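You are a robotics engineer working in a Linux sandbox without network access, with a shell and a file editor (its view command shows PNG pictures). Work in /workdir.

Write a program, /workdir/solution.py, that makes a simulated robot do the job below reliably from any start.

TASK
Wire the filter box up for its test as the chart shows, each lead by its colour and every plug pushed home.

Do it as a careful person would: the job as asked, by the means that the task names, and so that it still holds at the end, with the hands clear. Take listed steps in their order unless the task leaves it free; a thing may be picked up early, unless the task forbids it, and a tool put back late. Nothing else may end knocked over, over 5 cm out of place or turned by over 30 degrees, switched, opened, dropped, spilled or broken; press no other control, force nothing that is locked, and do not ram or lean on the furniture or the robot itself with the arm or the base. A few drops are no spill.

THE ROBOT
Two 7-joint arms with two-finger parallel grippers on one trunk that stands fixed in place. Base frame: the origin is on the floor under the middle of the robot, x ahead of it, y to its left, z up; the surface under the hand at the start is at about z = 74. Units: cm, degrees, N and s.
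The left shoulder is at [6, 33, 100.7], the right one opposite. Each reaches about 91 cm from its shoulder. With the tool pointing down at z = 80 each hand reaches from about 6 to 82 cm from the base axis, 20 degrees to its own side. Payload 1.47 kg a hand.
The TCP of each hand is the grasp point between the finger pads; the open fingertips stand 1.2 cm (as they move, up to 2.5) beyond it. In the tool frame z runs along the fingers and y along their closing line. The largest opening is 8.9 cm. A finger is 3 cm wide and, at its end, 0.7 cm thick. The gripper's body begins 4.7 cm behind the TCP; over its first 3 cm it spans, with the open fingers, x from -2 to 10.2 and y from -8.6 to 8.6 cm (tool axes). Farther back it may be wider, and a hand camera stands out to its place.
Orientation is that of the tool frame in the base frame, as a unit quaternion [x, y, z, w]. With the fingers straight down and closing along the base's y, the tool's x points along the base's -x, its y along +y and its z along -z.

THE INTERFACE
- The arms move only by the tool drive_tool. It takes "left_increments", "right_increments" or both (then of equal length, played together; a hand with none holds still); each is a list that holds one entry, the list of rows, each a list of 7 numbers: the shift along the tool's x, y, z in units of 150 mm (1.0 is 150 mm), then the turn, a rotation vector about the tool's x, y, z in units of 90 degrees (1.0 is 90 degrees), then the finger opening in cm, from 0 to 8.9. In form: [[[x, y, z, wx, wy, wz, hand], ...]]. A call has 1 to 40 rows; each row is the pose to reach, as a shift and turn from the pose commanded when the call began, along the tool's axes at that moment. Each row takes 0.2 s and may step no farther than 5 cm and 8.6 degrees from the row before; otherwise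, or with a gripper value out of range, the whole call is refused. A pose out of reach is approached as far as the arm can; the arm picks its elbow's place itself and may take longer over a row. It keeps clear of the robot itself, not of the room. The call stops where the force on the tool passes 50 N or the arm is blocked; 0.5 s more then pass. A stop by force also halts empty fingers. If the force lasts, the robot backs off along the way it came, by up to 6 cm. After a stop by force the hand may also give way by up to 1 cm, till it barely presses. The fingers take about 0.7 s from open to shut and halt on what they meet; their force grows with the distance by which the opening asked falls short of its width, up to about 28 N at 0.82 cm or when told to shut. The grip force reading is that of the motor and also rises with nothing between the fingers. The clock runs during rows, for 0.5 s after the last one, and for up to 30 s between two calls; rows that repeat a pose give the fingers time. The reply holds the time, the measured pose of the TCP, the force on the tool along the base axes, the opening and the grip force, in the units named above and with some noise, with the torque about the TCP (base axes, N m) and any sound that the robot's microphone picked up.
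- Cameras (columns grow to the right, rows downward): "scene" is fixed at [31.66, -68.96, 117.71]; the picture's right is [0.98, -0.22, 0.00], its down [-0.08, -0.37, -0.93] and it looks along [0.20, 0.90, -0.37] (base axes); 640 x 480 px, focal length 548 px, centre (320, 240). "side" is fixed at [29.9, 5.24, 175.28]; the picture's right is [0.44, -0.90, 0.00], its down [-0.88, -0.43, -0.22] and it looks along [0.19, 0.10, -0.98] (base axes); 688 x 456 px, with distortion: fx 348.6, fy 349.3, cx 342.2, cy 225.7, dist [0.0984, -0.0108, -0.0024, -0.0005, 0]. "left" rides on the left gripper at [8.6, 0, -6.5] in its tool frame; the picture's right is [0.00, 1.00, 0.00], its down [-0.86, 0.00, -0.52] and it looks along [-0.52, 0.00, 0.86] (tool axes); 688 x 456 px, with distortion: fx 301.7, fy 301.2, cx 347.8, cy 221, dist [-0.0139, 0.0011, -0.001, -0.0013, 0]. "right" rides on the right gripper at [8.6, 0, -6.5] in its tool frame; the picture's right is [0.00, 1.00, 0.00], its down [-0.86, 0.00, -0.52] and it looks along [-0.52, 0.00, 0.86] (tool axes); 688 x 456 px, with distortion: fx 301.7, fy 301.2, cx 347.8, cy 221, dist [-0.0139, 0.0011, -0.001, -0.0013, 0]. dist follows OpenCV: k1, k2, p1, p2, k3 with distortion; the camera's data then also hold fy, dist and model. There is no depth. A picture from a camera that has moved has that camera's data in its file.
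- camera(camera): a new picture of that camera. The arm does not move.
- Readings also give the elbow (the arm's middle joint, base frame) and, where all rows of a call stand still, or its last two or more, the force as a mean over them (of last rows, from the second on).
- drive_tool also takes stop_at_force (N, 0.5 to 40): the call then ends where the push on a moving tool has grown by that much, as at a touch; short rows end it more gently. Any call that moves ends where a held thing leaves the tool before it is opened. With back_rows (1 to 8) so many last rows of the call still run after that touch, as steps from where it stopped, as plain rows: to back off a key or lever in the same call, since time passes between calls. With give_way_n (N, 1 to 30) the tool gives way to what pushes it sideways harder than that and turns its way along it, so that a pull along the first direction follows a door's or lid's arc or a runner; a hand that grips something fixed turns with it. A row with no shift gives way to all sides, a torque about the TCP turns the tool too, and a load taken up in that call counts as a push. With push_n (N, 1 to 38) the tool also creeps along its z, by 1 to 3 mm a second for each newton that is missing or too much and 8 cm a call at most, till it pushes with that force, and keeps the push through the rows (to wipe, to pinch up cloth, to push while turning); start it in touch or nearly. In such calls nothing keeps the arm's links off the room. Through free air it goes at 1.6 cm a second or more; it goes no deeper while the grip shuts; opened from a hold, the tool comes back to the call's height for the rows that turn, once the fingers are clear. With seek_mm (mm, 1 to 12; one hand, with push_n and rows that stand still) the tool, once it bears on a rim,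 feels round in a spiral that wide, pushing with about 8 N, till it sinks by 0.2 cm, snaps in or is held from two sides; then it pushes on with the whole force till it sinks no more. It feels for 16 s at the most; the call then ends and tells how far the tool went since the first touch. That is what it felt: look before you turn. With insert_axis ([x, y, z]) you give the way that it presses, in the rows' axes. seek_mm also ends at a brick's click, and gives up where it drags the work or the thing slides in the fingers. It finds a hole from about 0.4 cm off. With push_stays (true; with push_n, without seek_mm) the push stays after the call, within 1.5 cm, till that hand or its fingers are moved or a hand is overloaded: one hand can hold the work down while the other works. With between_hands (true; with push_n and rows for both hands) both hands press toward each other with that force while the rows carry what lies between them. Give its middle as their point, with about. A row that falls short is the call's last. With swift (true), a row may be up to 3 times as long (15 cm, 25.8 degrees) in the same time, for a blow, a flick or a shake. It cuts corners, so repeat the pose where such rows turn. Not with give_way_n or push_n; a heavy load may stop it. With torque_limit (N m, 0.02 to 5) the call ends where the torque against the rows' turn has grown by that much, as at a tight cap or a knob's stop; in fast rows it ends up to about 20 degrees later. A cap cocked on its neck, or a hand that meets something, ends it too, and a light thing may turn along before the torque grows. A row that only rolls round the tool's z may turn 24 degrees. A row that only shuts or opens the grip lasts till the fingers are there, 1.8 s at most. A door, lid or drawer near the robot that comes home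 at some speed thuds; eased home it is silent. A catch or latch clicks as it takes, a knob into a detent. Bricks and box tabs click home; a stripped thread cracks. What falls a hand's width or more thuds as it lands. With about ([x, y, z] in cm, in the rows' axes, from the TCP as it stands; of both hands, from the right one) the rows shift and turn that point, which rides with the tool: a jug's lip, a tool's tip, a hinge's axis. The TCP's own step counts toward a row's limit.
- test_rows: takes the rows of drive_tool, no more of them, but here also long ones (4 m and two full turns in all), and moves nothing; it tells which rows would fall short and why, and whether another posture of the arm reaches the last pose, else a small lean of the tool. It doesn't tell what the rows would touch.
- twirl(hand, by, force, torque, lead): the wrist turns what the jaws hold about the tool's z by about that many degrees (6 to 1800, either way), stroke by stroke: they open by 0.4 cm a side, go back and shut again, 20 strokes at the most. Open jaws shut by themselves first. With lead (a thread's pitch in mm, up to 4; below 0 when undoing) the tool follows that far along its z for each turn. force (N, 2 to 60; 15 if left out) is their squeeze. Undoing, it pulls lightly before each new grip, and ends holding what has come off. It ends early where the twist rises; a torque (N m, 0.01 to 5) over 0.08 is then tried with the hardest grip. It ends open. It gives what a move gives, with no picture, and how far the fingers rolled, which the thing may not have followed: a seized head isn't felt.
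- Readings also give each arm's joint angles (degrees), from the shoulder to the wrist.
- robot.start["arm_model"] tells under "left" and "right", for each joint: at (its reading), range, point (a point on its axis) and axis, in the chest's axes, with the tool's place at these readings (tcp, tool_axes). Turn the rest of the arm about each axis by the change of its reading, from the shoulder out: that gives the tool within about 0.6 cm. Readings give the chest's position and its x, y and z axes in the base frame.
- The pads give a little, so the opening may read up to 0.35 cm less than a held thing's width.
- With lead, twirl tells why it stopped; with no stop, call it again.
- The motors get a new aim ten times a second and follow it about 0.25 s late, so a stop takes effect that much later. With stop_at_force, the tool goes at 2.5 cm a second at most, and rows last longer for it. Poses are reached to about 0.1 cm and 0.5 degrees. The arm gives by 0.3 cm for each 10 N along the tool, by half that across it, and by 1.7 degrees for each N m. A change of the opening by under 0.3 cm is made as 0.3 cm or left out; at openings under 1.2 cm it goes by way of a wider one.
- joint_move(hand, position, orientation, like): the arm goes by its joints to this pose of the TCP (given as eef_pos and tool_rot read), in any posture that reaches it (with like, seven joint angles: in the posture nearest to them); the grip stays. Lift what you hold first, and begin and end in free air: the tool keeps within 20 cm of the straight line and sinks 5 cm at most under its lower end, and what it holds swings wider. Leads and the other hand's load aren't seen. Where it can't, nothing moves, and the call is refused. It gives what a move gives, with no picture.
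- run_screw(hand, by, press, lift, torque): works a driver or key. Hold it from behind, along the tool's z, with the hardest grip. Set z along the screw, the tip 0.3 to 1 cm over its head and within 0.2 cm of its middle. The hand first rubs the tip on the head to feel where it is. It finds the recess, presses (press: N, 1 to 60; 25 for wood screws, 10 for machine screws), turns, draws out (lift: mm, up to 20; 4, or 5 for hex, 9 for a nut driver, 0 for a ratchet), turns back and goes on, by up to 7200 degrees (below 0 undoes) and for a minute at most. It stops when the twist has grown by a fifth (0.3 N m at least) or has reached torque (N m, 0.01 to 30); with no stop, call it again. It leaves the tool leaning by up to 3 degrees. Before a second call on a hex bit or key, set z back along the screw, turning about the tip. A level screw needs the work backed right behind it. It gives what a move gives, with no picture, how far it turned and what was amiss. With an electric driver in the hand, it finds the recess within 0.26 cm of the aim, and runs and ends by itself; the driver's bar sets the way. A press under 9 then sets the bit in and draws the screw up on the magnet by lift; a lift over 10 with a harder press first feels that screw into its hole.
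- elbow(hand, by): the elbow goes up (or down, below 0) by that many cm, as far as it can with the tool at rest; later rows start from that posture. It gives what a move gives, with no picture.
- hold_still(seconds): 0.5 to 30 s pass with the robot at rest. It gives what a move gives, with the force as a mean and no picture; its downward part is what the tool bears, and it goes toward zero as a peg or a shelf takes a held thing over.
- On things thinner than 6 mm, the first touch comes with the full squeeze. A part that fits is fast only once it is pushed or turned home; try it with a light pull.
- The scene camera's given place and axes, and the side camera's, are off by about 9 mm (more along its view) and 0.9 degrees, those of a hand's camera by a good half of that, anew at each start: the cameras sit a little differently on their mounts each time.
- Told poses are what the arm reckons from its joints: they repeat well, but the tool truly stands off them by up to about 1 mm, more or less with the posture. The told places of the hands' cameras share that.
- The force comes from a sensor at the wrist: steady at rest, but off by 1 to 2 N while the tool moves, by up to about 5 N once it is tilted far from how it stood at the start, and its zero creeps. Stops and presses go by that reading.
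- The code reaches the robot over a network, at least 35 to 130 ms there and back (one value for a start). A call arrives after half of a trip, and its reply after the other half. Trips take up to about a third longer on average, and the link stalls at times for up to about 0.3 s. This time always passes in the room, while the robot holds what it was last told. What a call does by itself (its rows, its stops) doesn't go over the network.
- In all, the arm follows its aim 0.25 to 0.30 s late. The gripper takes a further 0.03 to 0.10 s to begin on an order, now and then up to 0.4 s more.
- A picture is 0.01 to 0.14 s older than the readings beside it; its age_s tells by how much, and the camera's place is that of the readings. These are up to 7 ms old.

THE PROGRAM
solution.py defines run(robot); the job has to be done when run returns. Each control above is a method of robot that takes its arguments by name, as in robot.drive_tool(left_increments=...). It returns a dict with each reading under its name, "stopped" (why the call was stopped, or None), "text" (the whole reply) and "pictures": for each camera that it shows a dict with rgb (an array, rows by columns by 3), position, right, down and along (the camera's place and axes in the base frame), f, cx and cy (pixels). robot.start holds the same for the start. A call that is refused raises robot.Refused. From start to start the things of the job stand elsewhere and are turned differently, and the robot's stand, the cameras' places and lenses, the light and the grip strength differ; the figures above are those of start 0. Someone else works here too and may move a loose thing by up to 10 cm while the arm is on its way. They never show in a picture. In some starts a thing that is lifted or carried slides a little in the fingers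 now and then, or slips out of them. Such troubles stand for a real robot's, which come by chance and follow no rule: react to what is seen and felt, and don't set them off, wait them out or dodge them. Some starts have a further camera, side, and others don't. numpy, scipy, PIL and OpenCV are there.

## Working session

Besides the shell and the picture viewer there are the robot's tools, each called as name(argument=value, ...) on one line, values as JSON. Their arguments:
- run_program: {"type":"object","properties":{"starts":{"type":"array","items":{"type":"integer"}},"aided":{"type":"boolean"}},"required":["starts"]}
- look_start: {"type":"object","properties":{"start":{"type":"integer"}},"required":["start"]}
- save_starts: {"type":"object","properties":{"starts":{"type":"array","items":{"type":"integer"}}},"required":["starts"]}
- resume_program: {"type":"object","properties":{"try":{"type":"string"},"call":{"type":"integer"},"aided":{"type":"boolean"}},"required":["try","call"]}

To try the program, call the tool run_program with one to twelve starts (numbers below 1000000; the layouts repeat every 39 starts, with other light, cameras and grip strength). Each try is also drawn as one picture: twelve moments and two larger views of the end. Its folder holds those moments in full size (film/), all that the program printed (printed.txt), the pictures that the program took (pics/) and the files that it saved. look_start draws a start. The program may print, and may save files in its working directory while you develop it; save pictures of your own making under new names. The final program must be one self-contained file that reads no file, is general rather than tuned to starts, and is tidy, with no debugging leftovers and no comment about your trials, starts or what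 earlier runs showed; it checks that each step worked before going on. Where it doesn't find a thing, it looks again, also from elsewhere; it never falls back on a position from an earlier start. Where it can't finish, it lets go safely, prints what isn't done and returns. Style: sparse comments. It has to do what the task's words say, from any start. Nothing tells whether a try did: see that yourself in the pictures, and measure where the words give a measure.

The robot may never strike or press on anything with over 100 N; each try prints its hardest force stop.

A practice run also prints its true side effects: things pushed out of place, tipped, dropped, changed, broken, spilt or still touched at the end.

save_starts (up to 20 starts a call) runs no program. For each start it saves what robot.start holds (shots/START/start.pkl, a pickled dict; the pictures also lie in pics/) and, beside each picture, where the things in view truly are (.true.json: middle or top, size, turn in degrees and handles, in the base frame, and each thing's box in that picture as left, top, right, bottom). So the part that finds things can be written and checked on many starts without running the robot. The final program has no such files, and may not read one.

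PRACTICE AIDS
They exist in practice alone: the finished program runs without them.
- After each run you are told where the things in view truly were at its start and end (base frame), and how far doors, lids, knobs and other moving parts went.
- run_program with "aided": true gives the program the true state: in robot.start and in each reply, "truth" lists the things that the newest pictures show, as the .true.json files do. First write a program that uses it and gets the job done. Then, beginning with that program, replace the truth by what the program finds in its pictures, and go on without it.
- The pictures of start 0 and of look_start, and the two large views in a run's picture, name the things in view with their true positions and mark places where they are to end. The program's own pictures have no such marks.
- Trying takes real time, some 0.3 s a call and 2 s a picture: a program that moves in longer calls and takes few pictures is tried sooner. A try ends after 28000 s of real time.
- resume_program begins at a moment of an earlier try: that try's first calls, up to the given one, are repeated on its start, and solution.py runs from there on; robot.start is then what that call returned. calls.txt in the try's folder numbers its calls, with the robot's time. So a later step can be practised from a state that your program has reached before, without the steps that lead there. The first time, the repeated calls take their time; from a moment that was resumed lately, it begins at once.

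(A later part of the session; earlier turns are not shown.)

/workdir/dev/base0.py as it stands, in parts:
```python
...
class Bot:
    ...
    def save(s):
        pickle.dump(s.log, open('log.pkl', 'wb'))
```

View /workdir/runs/041_start50003/film.png

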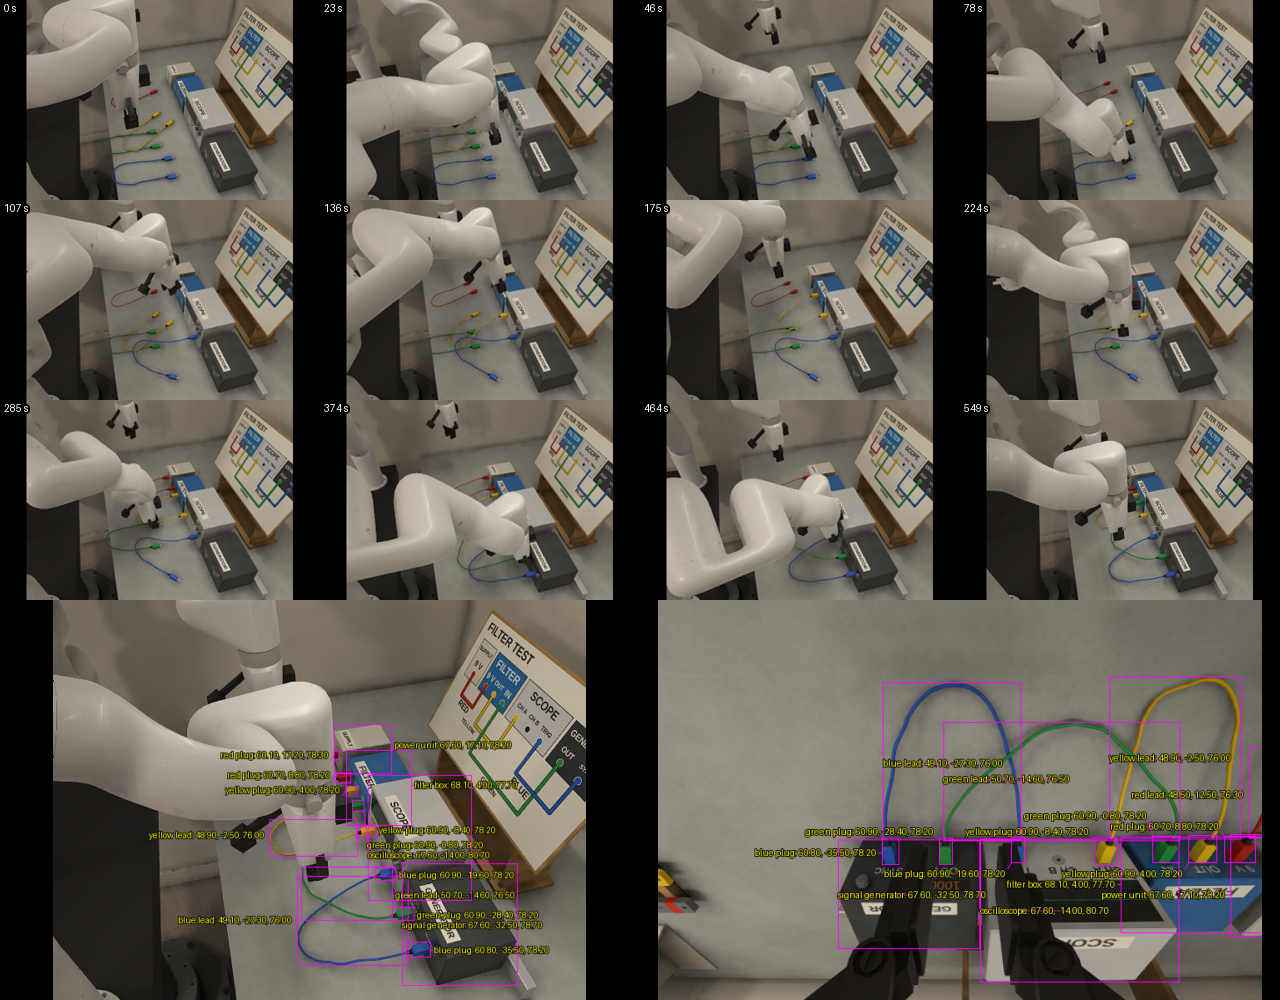

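run_program(starts=[50013,50014,50015,50016,50017,50018,50019,50020,50021,50022,50023,50024])

```text
start 50013: the program ran to its end; ended at 599 s after 322 calls; force stops 0; side effects: none; picture: runs/042_start50013/film.png
truly, at the start (base frame, cm): red lead middle [35.1, 9.4, 74.4]; red plug middle [42.5, 19.5, 74.7], turned -57.0 degrees; red plug middle [47.2, 13.8, 74.7], turned -53.0 degrees; yellow lead middle [34.1, 2.3, 74.4]; yellow plug middle [47.1, 1.0, 74.7], turned -111.0 degrees; yellow plug middle [44.2, -5.6, 74.7], turned -113.0 degrees; green lead middle [26.0, -13.4, 74.3]; green plug middle [38.4, -9.6, 74.7], turned -89.0 degrees; green plug middle [38.5, -16.8, 74.7], turned -89.0 degrees; blue lead middle [32.8, -30.5, 74.3]; blue plug middle [45.2, -34.1, 74.7], turned -122.0 degrees; blue plug middle [41.3, -40.2, 74.7], turned -122.0 degrees; signal generator middle [57.1, -33.2, 78.7], turned -93.0 degrees; oscilloscope middle [57.5, -14.0, 80.7], turned -90.0 degrees; filter box middle [58.0, 4.0, 77.7], turned -90.0 degrees; power unit middle [58.0, 16.5, 78.2], turned -90.0 degrees
truly, at the end (base frame, cm): red lead middle [39.2, 10.0, 76.4]; red plug middle [50.6, 16.4, 78.2], turned -89.0 degrees; red plug middle [50.6, 8.8, 78.3], turned -89.0 degrees; yellow lead middle [39.0, -0.9, 76.0]; yellow plug middle [50.8, 4.0, 78.2], turned -91.0 degrees; yellow plug middle [50.9, -8.4, 78.2], turned -90.0 degrees; green lead middle [40.7, -14.7, 76.2]; green plug middle [50.8, -0.8, 78.2], turned -90.0 degrees; green plug middle [50.7, -28.9, 78.2], turned -93.0 degrees; blue lead middle [38.8, -27.4, 76.1]; blue plug middle [50.8, -19.6, 78.2], turned -90.0 degrees; blue plug middle [50.3, -35.9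, 78.2], turned -93.0 degrees; signal generator middle [57.2, -33.3, 78.7], turned -93.0 degrees; filter box middle [58.0, 3.9, 77.7], turned -91.0 degrees; oscilloscope middle [57.6, -14.0, 80.7], turned -90.0 degrees; power unit middle [58.0, 16.5, 78.2], turned -90.0 degrees

start 50014: the program ran to its end; ended at 489 s after 272 calls; force stops 0; side effects: none; picture: runs/042_start50014/film.png
truly, at the start (base frame, cm): red lead middle [48.1, 22.8, 74.3]; red plug middle [60.6, 25.0, 74.7], turned -97.0 degrees; red plug middle [59.8, 17.9, 74.7], turned -97.0 degrees; yellow lead middle [43.7, 5.0, 74.3]; yellow plug middle [54.5, 12.1, 74.7], turned -73.0 degrees; yellow plug middle [56.6, 5.2, 74.7], turned -74.0 degrees; green lead middle [45.8, -1.1, 74.5]; green plug middle [58.2, -4.5, 74.7], turned -121.0 degrees; green plug middle [54.5, -10.7, 74.7], turned -121.0 degrees; blue lead middle [37.2, -23.2, 74.2]; blue plug middle [49.7, -20.1, 74.7], turned -93.0 degrees; blue plug middle [49.4, -27.3, 74.7], turned -93.0 degrees; signal generator middle [71.8, -23.5, 78.7], turned -95.0 degrees; oscilloscope middle [72.5, -4.0, 80.7], turned -90.0 degrees
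truly, at the end (base frame, cm): red lead middle [53.3, 21.9, 76.1]; red plug middle [64.8, 26.7, 78.2], turned -81.0 degrees; red plug middle [65.7, 18.8, 78.2], turned -90.0 degrees; yellow lead middle [53.9, 7.9, 75.9]; yellow plug middle [65.9, 14.0, 78.2], turned -90.0 degrees; yellow plug middle [65.9, 1.6, 78.2], turned -90.0 degrees; green lead middle [55.7, -4.5, 76.2]; green plug middle [65.9, 9.2, 78.2], turned -90.0 degrees; green plug middle [65.6, -18.9, 78.2], turned -95.0 degrees; blue lead middle [53.7, -17.3, 76.1]; blue plug middle [65.9, -9.6, 78.2], turned -90.0 degrees; blue plug middle [65.0, -25.9, 78.2], turned -95.0 degrees; signal generator middle [72.0, -23.5, 78.7], turned -95.0 degrees; filter box middle [73.1, 14.0, 77.7], turned -90.0 degrees; power unit middle [72.1, 27.9, 78.2], turned -81.0 degrees; oscilloscope middle [72.6, -4.0, 80.7], turned -90.0 degrees

start 50015: the program ran to its end; ended at 647 s after 350 calls; force stops 0; side effects: none; picture: runs/042_start50015/film.png
truly, at the start (base frame, cm): red lead middle [44.4, 17.3, 74.3]; red plug middle [56.0, 22.6, 74.7], turned -82.0 degrees; red plug middle [57.0, 15.5, 74.7], turned -82.0 degrees; yellow lead middle [39.1, 5.7, 74.3]; yellow plug middle [50.9, 10.9, 74.7], turned -82.0 degrees; yellow plug middle [51.9, 3.8, 74.7], turned -82.0 degrees; green lead middle [41.4, -9.7, 74.4]; green plug middle [53.7, -7.0, 74.7], turned -90.0 degrees; green plug middle [53.8, -14.2, 74.7], turned -90.0 degrees; blue lead middle [32.7, -8.3, 74.2]; blue plug middle [45.6, -8.1, 74.7], turned -105.0 degrees; blue plug middle [43.7, -15.0, 74.7], turned -105.0 degrees; power unit middle [67.5, 27.2, 78.2], turned -86.0 degrees; signal generator middle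 [67.5, -22.5, 78.7], turned -90.0 degrees; oscilloscope middle [67.5, -4.0, 80.7], turned -90.0 degrees; filter box middle [68.0, 14.0, 77.7], turned -90.0 degrees
truly, at the end (base frame, cm): red lead middle [48.6, 22.0, 76.1]; red plug middle [60.3, 26.7, 78.2], turned -86.0 degrees; red plug middle [60.7, 18.8, 78.2], turned -90.0 degrees; yellow lead middle [48.9, 7.6, 76.0]; yellow plug middle [60.9, 14.0, 78.2], turned -90.0 degrees; yellow plug middle [60.9, 1.6, 78.2], turned -90.0 degrees; green lead middle [50.7, -4.5, 76.5]; green plug middle [60.9, 9.2, 78.2], turned -89.0 degrees; green plug middle [60.9, -18.5, 78.2], turned -90.0 degrees; blue lead middle [49.1, -17.5, 76.0]; blue plug middle [60.9, -9.6, 78.2], turned -90.0 degrees; blue plug middle [60.9, -25.5, 78.2], turned -90.0 degrees; signal generator middle [67.6, -22.5, 78.7], turned -90.0 degrees; filter box middle [68.1, 14.0, 77.7], turned -90.0 degrees; oscilloscope middle [67.6, -4.0, 80.7], turned -90.0 degrees; power unit middle [67.7, 27.2, 78.2], turned -86.0 degrees

start 50016: the program ran to its end; ended at 471 s after 266 calls; force stops 0; side effects: none; picture: runs/042_start50016/film.png
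truly, at the start (base frame, cm): red lead middle [43.8, 29.0, 74.3]; red plug middle [55.7, 33.4, 74.7], turned -86.0 degrees; red plug middle [56.1, 26.2, 74.7], turned -86.0 degrees; yellow lead middle [46.3, 15.3, 74.3]; yellow plug middle [58.7, 18.6, 74.7], turned -91.0 degrees; yellow plug middle [58.6, 11.4, 74.7], turned -91.0 degrees; green lead middle [44.6, -4.0, 74.3]; green plug middle [57.1, -0.6, 74.7], turned -91.0 degrees; green plug middle [57.0, -7.8, 74.7], turned -91.0 degrees; blue lead middle [41.4, -14.7, 74.3]; blue plug middle [54.0, -12.3, 74.7], turned -95.0 degrees; blue plug middle [53.4, -19.5, 74.7], turned -95.0 degrees; oscilloscope middle [72.5, 1.0, 80.7], turned -90.0 degrees
truly, at the end (base frame, cm): red lead middle [53.7, 27.3, 76.2]; red plug middle [65.6, 31.5, 78.3], turned -90.0 degrees; red plug middle [65.7, 23.8, 78.2], turned -89.0 degrees; yellow lead middle [53.9, 12.6, 76.0]; yellow plug middle [65.9, 19.0, 78.2], turned -90.0 degrees; yellow plug middle [65.8, 6.6, 78.2], turned -90.0 degrees; green lead middle [55.7, 0.3, 76.5]; green plug middle [65.9, 14.2, 78.2], turned -90.0 degrees; green plug middle [65.9, -13.4, 78.2], turned -90.0 degrees; blue lead middle [54.0, -12.6, 76.0]; blue plug middle [65.8, -4.6, 78.2], turned -90.0 degrees; blue plug middle [65.8, -20.4, 78.2], turned -90.0 degrees; signal generator middle [72.6, -17.5, 78.7], turned -90.0 degrees; filter box middle [73.1, 19.0, 77.7], turned -90.0 degrees; oscilloscope middle [72.6, 1.0, 80.7], turned -90.0 degrees; power unit middle [73.0, 31.5, 78.2], turned -90.0 degrees

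start 50017: the program ran to its end; ended at 483 s after 270 calls; force stops 0; side effects: none; picture: runs/042_start50017/film.png
truly, at the start (base frame, cm): red lead middle [35.8, 32.1, 74.3]; red plug middle [48.1, 35.3, 74.7], turned -92.0 degrees; red plug middle [47.9, 28.1, 74.7], turned -92.0 degrees; yellow lead middle [29.8, 8.7, 74.3]; yellow plug middle [40.6, 15.6, 74.7], turned -74.0 degrees; yellow plug middle [42.7, 8.7, 74.7], turned -74.0 degrees; green lead middle [25.3, -8.4, 74.4]; green plug middle [34.3, 0.9, 74.7], turned -60.0 degrees; green plug middle [37.7, -5.2, 74.7], turned -61.0 degrees; blue lead middle [32.6, -15.7, 74.4]; blue plug middle [45.4, -15.4, 74.7], turned -102.0 degrees; blue plug middle [43.6, -22.5, 74.7], turned -105.0 degrees; power unit middle [58.0, 26.5, 78.2], turned -90.0 degrees; filter box middle [58.0, 14.0, 77.7], turned -90.0 degrees; oscilloscope middle [57.5, -4.0, 80.7], turned -90.0 degrees; signal generator middle [57.5, -22.5, 78.7], turned -90.0 degrees
truly, at the end (base frame, cm): red lead middle [38.7, 22.4, 76.1]; red plug middle [50.6, 26.5, 78.2], turned -90.0 degrees; red plug middle [50.7, 18.8, 78.2], turned -90.0 degrees; yellow lead middle [38.9, 7.6, 76.0]; yellow plug middle [50.9, 14.0, 78.2], turned -90.0 degrees; yellow plug middle [50.9, 1.6, 78.2], turned -90.0 degrees; green lead middle [40.7, -5.5, 77.1]; green plug middle [50.9, 9.2, 78.2], turned -90.0 degrees; green plug middle [50.9, -18.5, 78.2], turned -90.0 degrees; blue lead middle [40.6, -16.4, 76.6]; blue plug middle [50.9, -9.6, 78.2], turned -90.0 degrees; blue plug middle [50.9, -25.5, 78.2], turned -35.0 degrees; signal generator middle [57.6, -22.5, 78.7], turned -90.0 degrees; filter box middle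 [58.1, 14.0, 77.7], turned -90.0 degrees; oscilloscope middle [57.6, -4.0, 80.7], turned -90.0 degrees; power unit middle [58.0, 26.5, 78.2], turned -90.0 degrees

start 50018: the program ran to its end; ended at 512 s after 273 calls; force stops 0; side effects: none; picture: runs/042_start50018/film.png
truly, at the start (base frame, cm): red lead middle [38.1, 38.4, 74.3]; red plug middle [50.7, 39.6, 74.7], turned -101.0 degrees; red plug middle [49.3, 32.5, 74.7], turned -101.0 degrees; yellow lead middle [38.0, 17.0, 74.5]; yellow plug middle [47.4, 25.7, 74.7], turned -63.0 degrees; yellow plug middle [50.7, 19.3, 74.7], turned -63.0 degrees; green lead middle [33.8, 10.2, 74.3]; green plug middle [46.1, 6.3, 74.7], turned -124.0 degrees; green plug middle [42.1, 0.3, 74.7], turned -124.0 degrees; blue lead middle [27.5, -4.1, 74.2]; blue plug middle [39.8, -8.0, 74.7], turned -124.0 degrees; blue plug middle [35.8, -14.0, 74.7], turned -124.0 degrees; oscilloscope middle [62.5, 6.0, 80.7], turned -90.0 degrees; signal generator middle [62.5, -12.5, 78.7], turned -90.0 degrees; power unit middle [61.2, 37.1, 78.2], turned -92.0 degrees; filter box middle [63.0, 24.0, 77.7], turned -90.0 degrees
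truly, at the end (base frame, cm): red lead middle [43.0, 32.2, 76.1]; red plug middle [54.0, 37.3, 78.2], turned -92.0 degrees; red plug middle [55.7, 28.8, 78.2], turned -90.0 degrees; yellow lead middle [43.9, 17.3, 76.0]; yellow plug middle [55.9, 24.0, 78.2], turned -90.0 degrees; yellow plug middle [55.9, 11.6, 78.2], turned -90.0 degrees; green lead middle [45.7, 5.4, 76.5]; green plug middle [55.9, 19.2, 78.2], turned -90.0 degrees; green plug middle [55.9, -8.4, 78.2], turned -90.0 degrees; blue lead middle [44.1, -7.5, 76.0]; blue plug middle [55.9, 0.4, 78.2], turned -90.0 degrees; blue plug middle [55.8, -15.4, 78.2], turned -90.0 degrees; power unit middle [61.4, 37.1, 78.2], turned -92.0 degrees; signal generator middle [62.6, -12.5, 78.7], turned -90.0 degrees; filter box middle [63.1, 24.0, 77.7], turned -90.0 degrees; oscilloscope middle [62.6, 6.0, 80.7], turned -90.0 degrees

start 50019: the program ran to its end; ended at 516 s after 291 calls; force stops 0; side effects: none; picture: runs/042_start50019/film.png
truly, at the start (base frame, cm): red lead middle [37.0, 23.3, 74.3]; red plug middle [48.6, 28.3, 74.7], turned -84.0 degrees; red plug middle [49.4, 21.1, 74.7], turned -84.0 degrees; yellow lead middle [38.1, 7.3, 74.3]; yellow plug middle [47.2, 16.4, 74.7], turned -61.0 degrees; yellow plug middle [50.6, 10.1, 74.7], turned -61.0 degrees; green lead middle [37.2, -7.0, 74.3]; green plug middle [47.4, 0.9, 74.7], turned -69.0 degrees; green plug middle [50.0, -5.8, 74.7], turned -69.0 degrees; blue lead middle [25.7, -16.9, 74.1]; blue plug middle [37.8, -12.6, 74.7], turned -86.0 degrees; blue plug middle [38.3, -19.7, 74.7], turned -86.0 degrees; signal generator middle [62.5, -17.5, 78.7], turned -90.0 degrees; oscilloscope middle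 [62.5, 1.0, 80.7], turned -90.0 degrees; power unit middle [61.8, 32.1, 78.2], turned -88.0 degrees; filter box middle [63.0, 19.0, 77.7], turned -90.0 degrees
truly, at the end (base frame, cm): red lead middle [43.2, 26.7, 76.1]; red plug middle [54.4, 31.7, 78.2], turned -87.0 degrees; red plug middle [55.7, 23.8, 78.2], turned -90.0 degrees; yellow lead middle [43.9, 12.6, 76.0]; yellow plug middle [55.9, 19.0, 78.2], turned -90.0 degrees; yellow plug middle [55.9, 6.6, 78.2], turned -90.0 degrees; green lead middle [45.7, 0.3, 76.4]; green plug middle [55.9, 14.2, 78.2], turned -90.0 degrees; green plug middle [55.9, -13.5, 78.2], turned -90.0 degrees; blue lead middle [44.1, -12.7, 76.0]; blue plug middle [55.9, -4.6, 78.2], turned -90.0 degrees; blue plug middle [55.9, -20.5, 78.2], turned -90.0 degrees; power unit middle [61.8, 32.1, 78.2], turned -88.0 degrees; signal generator middle [62.6, -17.5, 78.7], turned -90.0 degrees; filter box middle [63.1, 19.0, 77.7], turned -90.0 degrees; oscilloscope middle [62.6, 1.0, 80.7], turned -90.0 degrees

start 50020: the program ran to its end; ended at 519 s after 279 calls; force stops 0; side effects: none; picture: runs/042_start50020/film.png
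truly, at the start (base frame, cm): red lead middle [40.7, 5.1, 74.3]; red plug middle [52.7, 9.2, 74.7], turned -88.0 degrees; red plug middle [53.0, 2.0, 74.7], turned -88.0 degrees; yellow lead middle [47.2, -0.3, 74.4]; yellow plug middle [59.9, 2.3, 74.7], turned -96.0 degrees; yellow plug middle [59.2, -4.8, 74.7], turned -97.0 degrees; green lead middle [44.3, -17.7, 74.5]; green plug middle [56.3, -12.4, 74.7], turned -79.0 degrees; green plug middle [56.8, -18.6, 74.7], turned -79.0 degrees; blue lead middle [46.1, -23.5, 74.3]; blue plug middle [59.0, -23.7, 74.7], turned -106.0 degrees; blue plug middle [56.9, -30.4, 74.7], turned -106.0 degrees; power unit middle [72.5, 22.2, 78.2], turned -86.0 degrees; filter box middle [73.0, 9.0, 77.7], turned -90.0 degrees
truly, at the end (base frame, cm): red lead middle [53.8, 15.6, 76.2]; red plug middle [65.3, 21.7, 78.2], turned -86.0 degrees; red plug middle [65.7, 13.8, 78.2], turned -90.0 degrees; yellow lead middle [54.2, 4.8, 76.0]; yellow plug middle [65.9, 9.0, 78.2], turned -90.0 degrees; yellow plug middle [65.9, -3.4, 78.2], turned -90.0 degrees; green lead middle [55.8, -9.6, 76.1]; green plug middle [65.9, 4.2, 78.2], turned -89.0 degrees; green plug middle [65.9, -23.4, 78.2], turned -91.0 degrees; blue lead middle [54.0, -22.4, 76.1]; blue plug middle [65.9, -14.6, 78.2], turned -90.0 degrees; blue plug middle [65.8, -30.5, 78.2], turned -90.0 degrees; signal generator middle [72.6, -27.5, 78.7], turned -90.0 degrees; filter box middle [73.1, 9.0, 77.7], turned -90.0 degrees; oscilloscope middle [72.6, -9.0, 80.7], turned -90.0 degrees; power unit middle [72.7, 22.2, 78.2], turned -86.0 degrees

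start 50021: the program ran to its end; ended at 536 s after 305 calls; force stops 0; side effects: none; picture: runs/042_start50021/film.png
truly, at the start (base frame, cm): red lead middle [44.6, 25.9, 74.3]; red plug middle [57.3, 26.6, 74.7], turned -103.0 degrees; red plug middle [55.6, 19.6, 74.7], turned -103.0 degrees; yellow lead middle [49.0, 11.8, 74.3]; yellow plug middle [61.7, 9.4, 74.7], turned -117.0 degrees; yellow plug middle [58.4, 3.0, 74.7], turned -117.0 degrees; green lead middle [48.6, -8.5, 74.3]; green plug middle [60.9, -4.6, 74.7], turned -89.0 degrees; green plug middle [61.1, -11.8, 74.7], turned -89.0 degrees; blue lead middle [48.7, -24.9, 74.3]; blue plug middle [61.4, -22.6, 74.7], turned -96.0 degrees; blue plug middle [60.6, -29.8, 74.7], turned -96.0 degrees; power unit middle [70.2, 22.6, 78.2], turned -83.0 degrees; filter box middle [73.0, 9.0, 77.7], turned -90.0 degrees
truly, at the end (base frame, cm): red lead middle [52.6, 15.7, 76.1]; red plug middle [62.9, 21.7, 78.2], turned -83.0 degrees; red plug middle [65.7, 13.8, 78.2], turned -90.0 degrees; yellow lead middle [53.9, 2.6, 75.9]; yellow plug middle [65.9, 9.0, 78.2], turned -90.0 degrees; yellow plug middle [65.9, -3.4, 78.2], turned -90.0 degrees; green lead middle [55.8, -9.6, 76.2]; green plug middle [65.9, 4.2, 78.2], turned -90.0 degrees; green plug middle [65.9, -23.5, 78.2], turned -90.0 degrees; blue lead middle [54.2, -22.2, 75.7]; blue plug middle [65.8, -14.6, 78.2], turned -90.0 degrees; blue plug middle [65.9, -30.5, 78.2], turned -90.0 degrees; power unit middle [70.3, 22.6, 78.2], turned -83.0 degrees; signal generator middle [72.6, -27.5, 78.7], turned -90.0 degrees; filter box middle [73.1, 9.0, 77.7], turned -90.0 degrees; oscilloscope middle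 [72.6, -9.0, 80.7], turned -90.0 degrees

start 50022: the program ran to its end; ended at 509 s after 272 calls; force stops 0; side effects: none; picture: runs/042_start50022/film.png
truly, at the start (base frame, cm): red lead middle [44.5, 26.3, 74.3]; red plug middle [53.5, 35.3, 74.7], turned -62.0 degrees; red plug middle [56.9, 28.9, 74.7], turned -62.0 degrees; yellow lead middle [46.9, 13.5, 74.4]; yellow plug middle [56.0, 22.6, 74.7], turned -61.0 degrees; yellow plug middle [59.4, 16.3, 74.7], turned -61.0 degrees; green lead middle [48.2, 3.5, 74.4]; green plug middle [60.5, 2.2, 74.7], turned -116.0 degrees; green plug middle [58.6, -5.0, 74.7], turned -116.0 degrees; blue lead middle [46.0, -20.3, 74.3]; blue plug middle [54.3, -10.4, 74.7], turned -56.0 degrees; blue plug middle [58.3, -16.3, 74.7], turned -56.0 degrees; oscilloscope middle [72.6, 6.0, 80.7], turned -90.0 degrees; signal generator middle [72.5, -12.5, 78.7], turned -90.0 degrees; power unit middle [73.0, 36.5, 78.2], turned -90.0 degrees; filter box middle [73.0, 24.0, 77.7], turned -90.0 degrees
truly, at the end (base frame, cm): red lead middle [53.8, 32.2, 76.2]; red plug middle [65.7, 36.5, 78.2], turned -90.0 degrees; red plug middle [65.7, 28.8, 78.3], turned -90.0 degrees; yellow lead middle [53.9, 17.6, 76.1]; yellow plug middle [65.9, 24.0, 78.2], turned -90.0 degrees; yellow plug middle [65.9, 11.6, 78.2], turned -90.0 degrees; green lead middle [55.8, 5.4, 76.1]; green plug middle [65.9, 19.2, 78.2], turned -90.0 degrees; green plug middle [65.9, -8.5, 78.2], turned -90.0 degrees; blue lead middle [54.0, -7.4, 76.1]; blue plug middle [65.9, 0.4, 78.2], turned -90.0 degrees; blue plug middle [65.8, -15.5, 78.2], turned -90.0 degrees; signal generator middle [72.6, -12.5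, 78.7], turned -90.0 degrees; filter box middle [73.1, 24.0, 77.7], turned -90.0 degrees; oscilloscope middle [72.7, 6.0, 80.7], turned -90.0 degrees; power unit middle [73.1, 36.5, 78.2], turned -90.0 degrees

start 50023: the program ran to its end; ended at 536 s after 282 calls; force stops 0; side effects: none; picture: runs/042_start50023/film.png
truly, at the start (base frame, cm): red lead middle [36.3, 28.3, 74.3]; red plug middle [48.2, 32.8, 74.7], turned -86.0 degrees; red plug middle [48.7, 25.6, 74.7], turned -86.0 degrees; yellow lead middle [35.4, 17.2, 74.3]; yellow plug middle [48.1, 18.8, 74.7], turned -99.0 degrees; yellow plug middle [47.0, 11.7, 74.7], turned -99.0 degrees; green lead middle [33.8, -0.9, 74.3]; green plug middle [46.1, 3.1, 74.7], turned -88.0 degrees; green plug middle [46.3, -4.1, 74.7], turned -88.0 degrees; blue lead middle [38.2, -15.6, 74.3]; blue plug middle [49.3, -8.9, 74.7], turned -75.0 degrees; blue plug middle [51.1, -15.9, 74.7], turned -75.0 degrees; signal generator middle [62.3, -13.3, 78.7], turned -90.0 degrees; power unit middle [63.0, 36.5, 78.2], turned -90.0 degrees; oscilloscope middle [62.6, 6.0, 80.7], turned -90.0 degrees; filter box middle [63.0, 24.0, 77.7], turned -90.0 degrees
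truly, at the end (base frame, cm): red lead middle [43.7, 32.4, 76.1]; red plug middle [55.6, 36.5, 78.2], turned -90.0 degrees; red plug middle [55.7, 28.9, 78.2], turned -90.0 degrees; yellow lead middle [43.9, 17.6, 76.0]; yellow plug middle [55.9, 24.1, 78.2], turned -90.0 degrees; yellow plug middle [55.8, 11.6, 78.2], turned -90.0 degrees; green lead middle [46.0, 5.2, 76.2]; green plug middle [55.9, 19.2, 78.2], turned -90.0 degrees; green plug middle [55.8, -9.2, 78.2], turned -91.0 degrees; blue lead middle [44.0, -7.8, 76.1]; blue plug middle [55.8, 0.4, 78.2], turned -90.0 degrees; blue plug middle [55.7, -16.2, 78.2], turned -91.0 degrees; signal generator middle [62.5, -13.3, 78.7], turned -91.0 degrees; filter box middle [63.1, 24.1, 77.7], turned -90.0 degrees; oscilloscope middle [62.6, 6.0, 80.7], turned -90.0 degrees; power unit middle [63.0, 36.5, 78.2], turned -90.0 degrees

start 50024: the program ran to its end; ended at 581 s after 298 calls; force stops 0; side effects: none; picture: runs/042_start50024/film.png
truly, at the start (base frame, cm): red lead middle [43.3, 27.0, 74.3]; red plug middle [55.0, 22.0, 74.7], turned -130.0 degrees; red plug middle [50.4, 16.5, 74.7], turned -130.0 degrees; yellow lead middle [39.2, 10.0, 74.3]; yellow plug middle [52.0, 11.6, 74.7], turned -99.0 degrees; yellow plug middle [50.8, 4.5, 74.7], turned -99.0 degrees; green lead middle [40.5, -11.9, 74.4]; green plug middle [50.9, -4.1, 74.7], turned -69.0 degrees; green plug middle [53.3, -10.8, 74.7], turned -70.0 degrees; blue lead middle [37.8, -15.0, 74.4]; blue plug middle [49.3, -20.5, 74.7], turned -134.0 degrees; blue plug middle [44.5, -26.1, 74.7], turned -128.0 degrees; signal generator middle [67.5, -22.5, 78.7], turned -90.0 degrees; oscilloscope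 middle [67.5, -4.0, 80.7], turned -90.0 degrees; power unit middle [68.0, 26.5, 78.2], turned -90.0 degrees; filter box middle [68.0, 14.0, 77.7], turned -90.0 degrees
truly, at the end (base frame, cm): red lead middle [48.7, 22.5, 76.1]; red plug middle [60.6, 26.5, 78.2], turned -90.0 degrees; red plug middle [60.7, 18.8, 78.2], turned -90.0 degrees; yellow lead middle [48.9, 8.0, 76.0]; yellow plug middle [60.9, 14.0, 78.2], turned -90.0 degrees; yellow plug middle [60.9, 1.6, 78.2], turned -90.0 degrees; green lead middle [50.7, -4.7, 76.5]; green plug middle [60.9, 9.2, 78.2], turned -90.0 degrees; green plug middle [60.9, -18.5, 78.2], turned -91.0 degrees; blue lead middle [49.1, -17.4, 76.0]; blue plug middle [60.9, -9.6, 78.2], turned -90.0 degrees; blue plug middle [60.8, -25.5, 78.2], turned -90.0 degrees; signal generator middle [67.6, -22.5, 78.7], turned -90.0 degrees; filter box middle [68.1, 14.0, 77.7], turned -90.0 degrees; oscilloscope middle [67.6, -4.0, 80.7], turned -90.0 degrees; power unit middle [68.0, 26.5, 78.2], turned -90.0 degrees
```

View /workdir/runs/042_start50017/film.png

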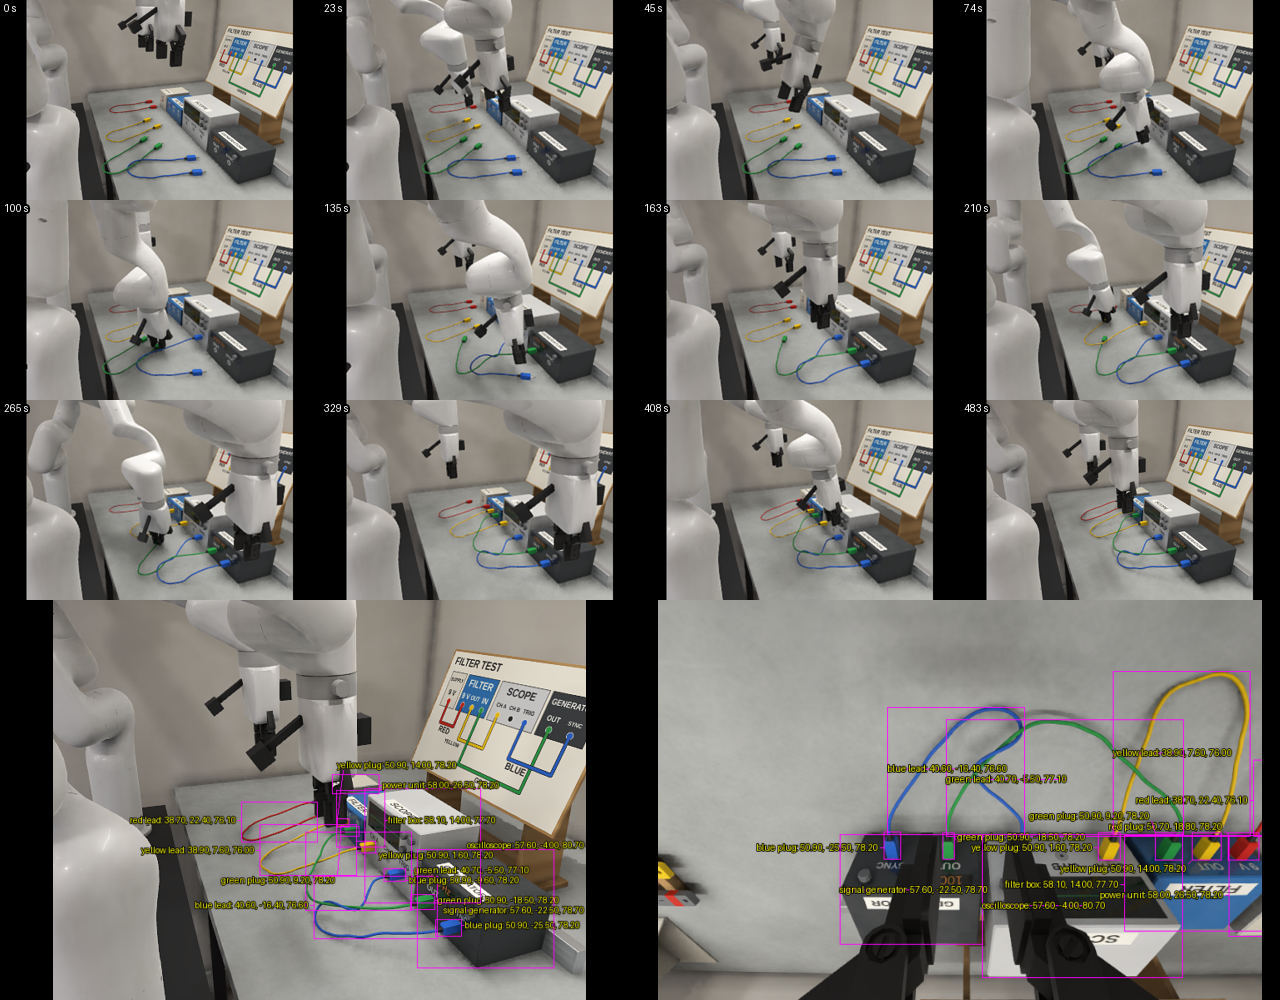

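```bash
cd /workdir && cat runs/042_start500*/printed.txt | head; ls runs/042_start50017/film; ls runs/042_start50017/pics | tail -30; tail -50 runs/042_start50017/calls.txt | cut -c1-200
```

```text
00_0s.png
01_23s.png
02_45s.png
03_74s.png
04_100s.png
05_135s.png
06_163s.png
07_210s.png
08_265s.png
09_329s.png
10_408s.png
11_483s.png
214_left.json
214_left.png
216_left.json
216_left.png
220_left.json
220_left.png
223_left.json
223_left.png
233_left.json
233_left.png
236_right.json
236_right.png
244_right.json
244_right.png
253_right.json
253_right.png
263_right.json
263_right.png
272_left.json
272_left.png
281_left.json
281_left.png
289_left.json
289_left.png
298_left.json
298_left.png
306_right.json
306_right.png
309_left.json
309_left.png
221 406.7 s drive_tool
222 408.5 s drive_tool
223 410.9 s drive_tool
224 410.9 s camera
225 412.1 s drive_tool
226 415.5 s drive_tool
227 417.3 s drive_tool
228 419.8 s drive_tool
229 421.0 s drive_tool
230 422.4 s drive_tool
231 425.4 s drive_tool
232 428.0 s drive_tool
233 428.1 s camera
234 429.1 s drive_tool
235 432.5 s drive_tool
236 434.3 s drive_tool
237 436.8 s drive_tool
238 438.0 s drive_tool
239 439.4 s drive_tool
240 440.5 s drive_tool
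241 440.6 s camera
242 441.5 s drive_tool
243 445.0 s drive_tool
244 447.0 s drive_tool
245 449.6 s drive_tool
246 450.8 s drive_tool
247 452.2 s drive_tool
248 453.3 s drive_tool
249 453.4 s camera
250 454.4 s drive_tool
251 457.8 s drive_tool
252 459.6 s drive_tool
253 461.9 s drive_tool
254 463.2 s drive_tool
255 464.6 s drive_tool
256 465.7 s drive_tool
257 465.7 s camera
258 466.7 s drive_tool
259 470.1 s drive_tool
260 471.9 s drive_tool
261 474.4 s drive_tool
262 475.6 s drive_tool
263 477.0 s drive_tool
264 478.6 s drive_tool
265 478.7 s camera
266 480.6 s drive_tool
267 481.6 s drive_tool
268 481.6 s camera
269 482.5 s drive_tool
270 483.3 s drive_tool
```

```bash
cd /workdir && python - <<'E'
from PIL import Image
import glob
d='runs/042_start50017/'
a=Image.open(d+'film/11_483s.png'); print(a.size)
w,h=a.size
c=a.crop((int(w*.55),int(h*.5),int(w*.9),int(h*.95))).resize((int(w*.35*3),int(h*.45*3)),Image.LANCZOS)
b=Image.open(d+'pics/306_right.png'); print(b.size)
c2=b.crop((220,240,380,340)).resize((800,500),Image.LANCZOS)
o=Image.new('RGB',(c.width+800,max(c.height,500)))
o.paste(c,(0,0)); o.paste(c2,(c.width,0)); o.save('tmp/v.png')
E
```

```text
(640, 400)
(688, 456)
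```

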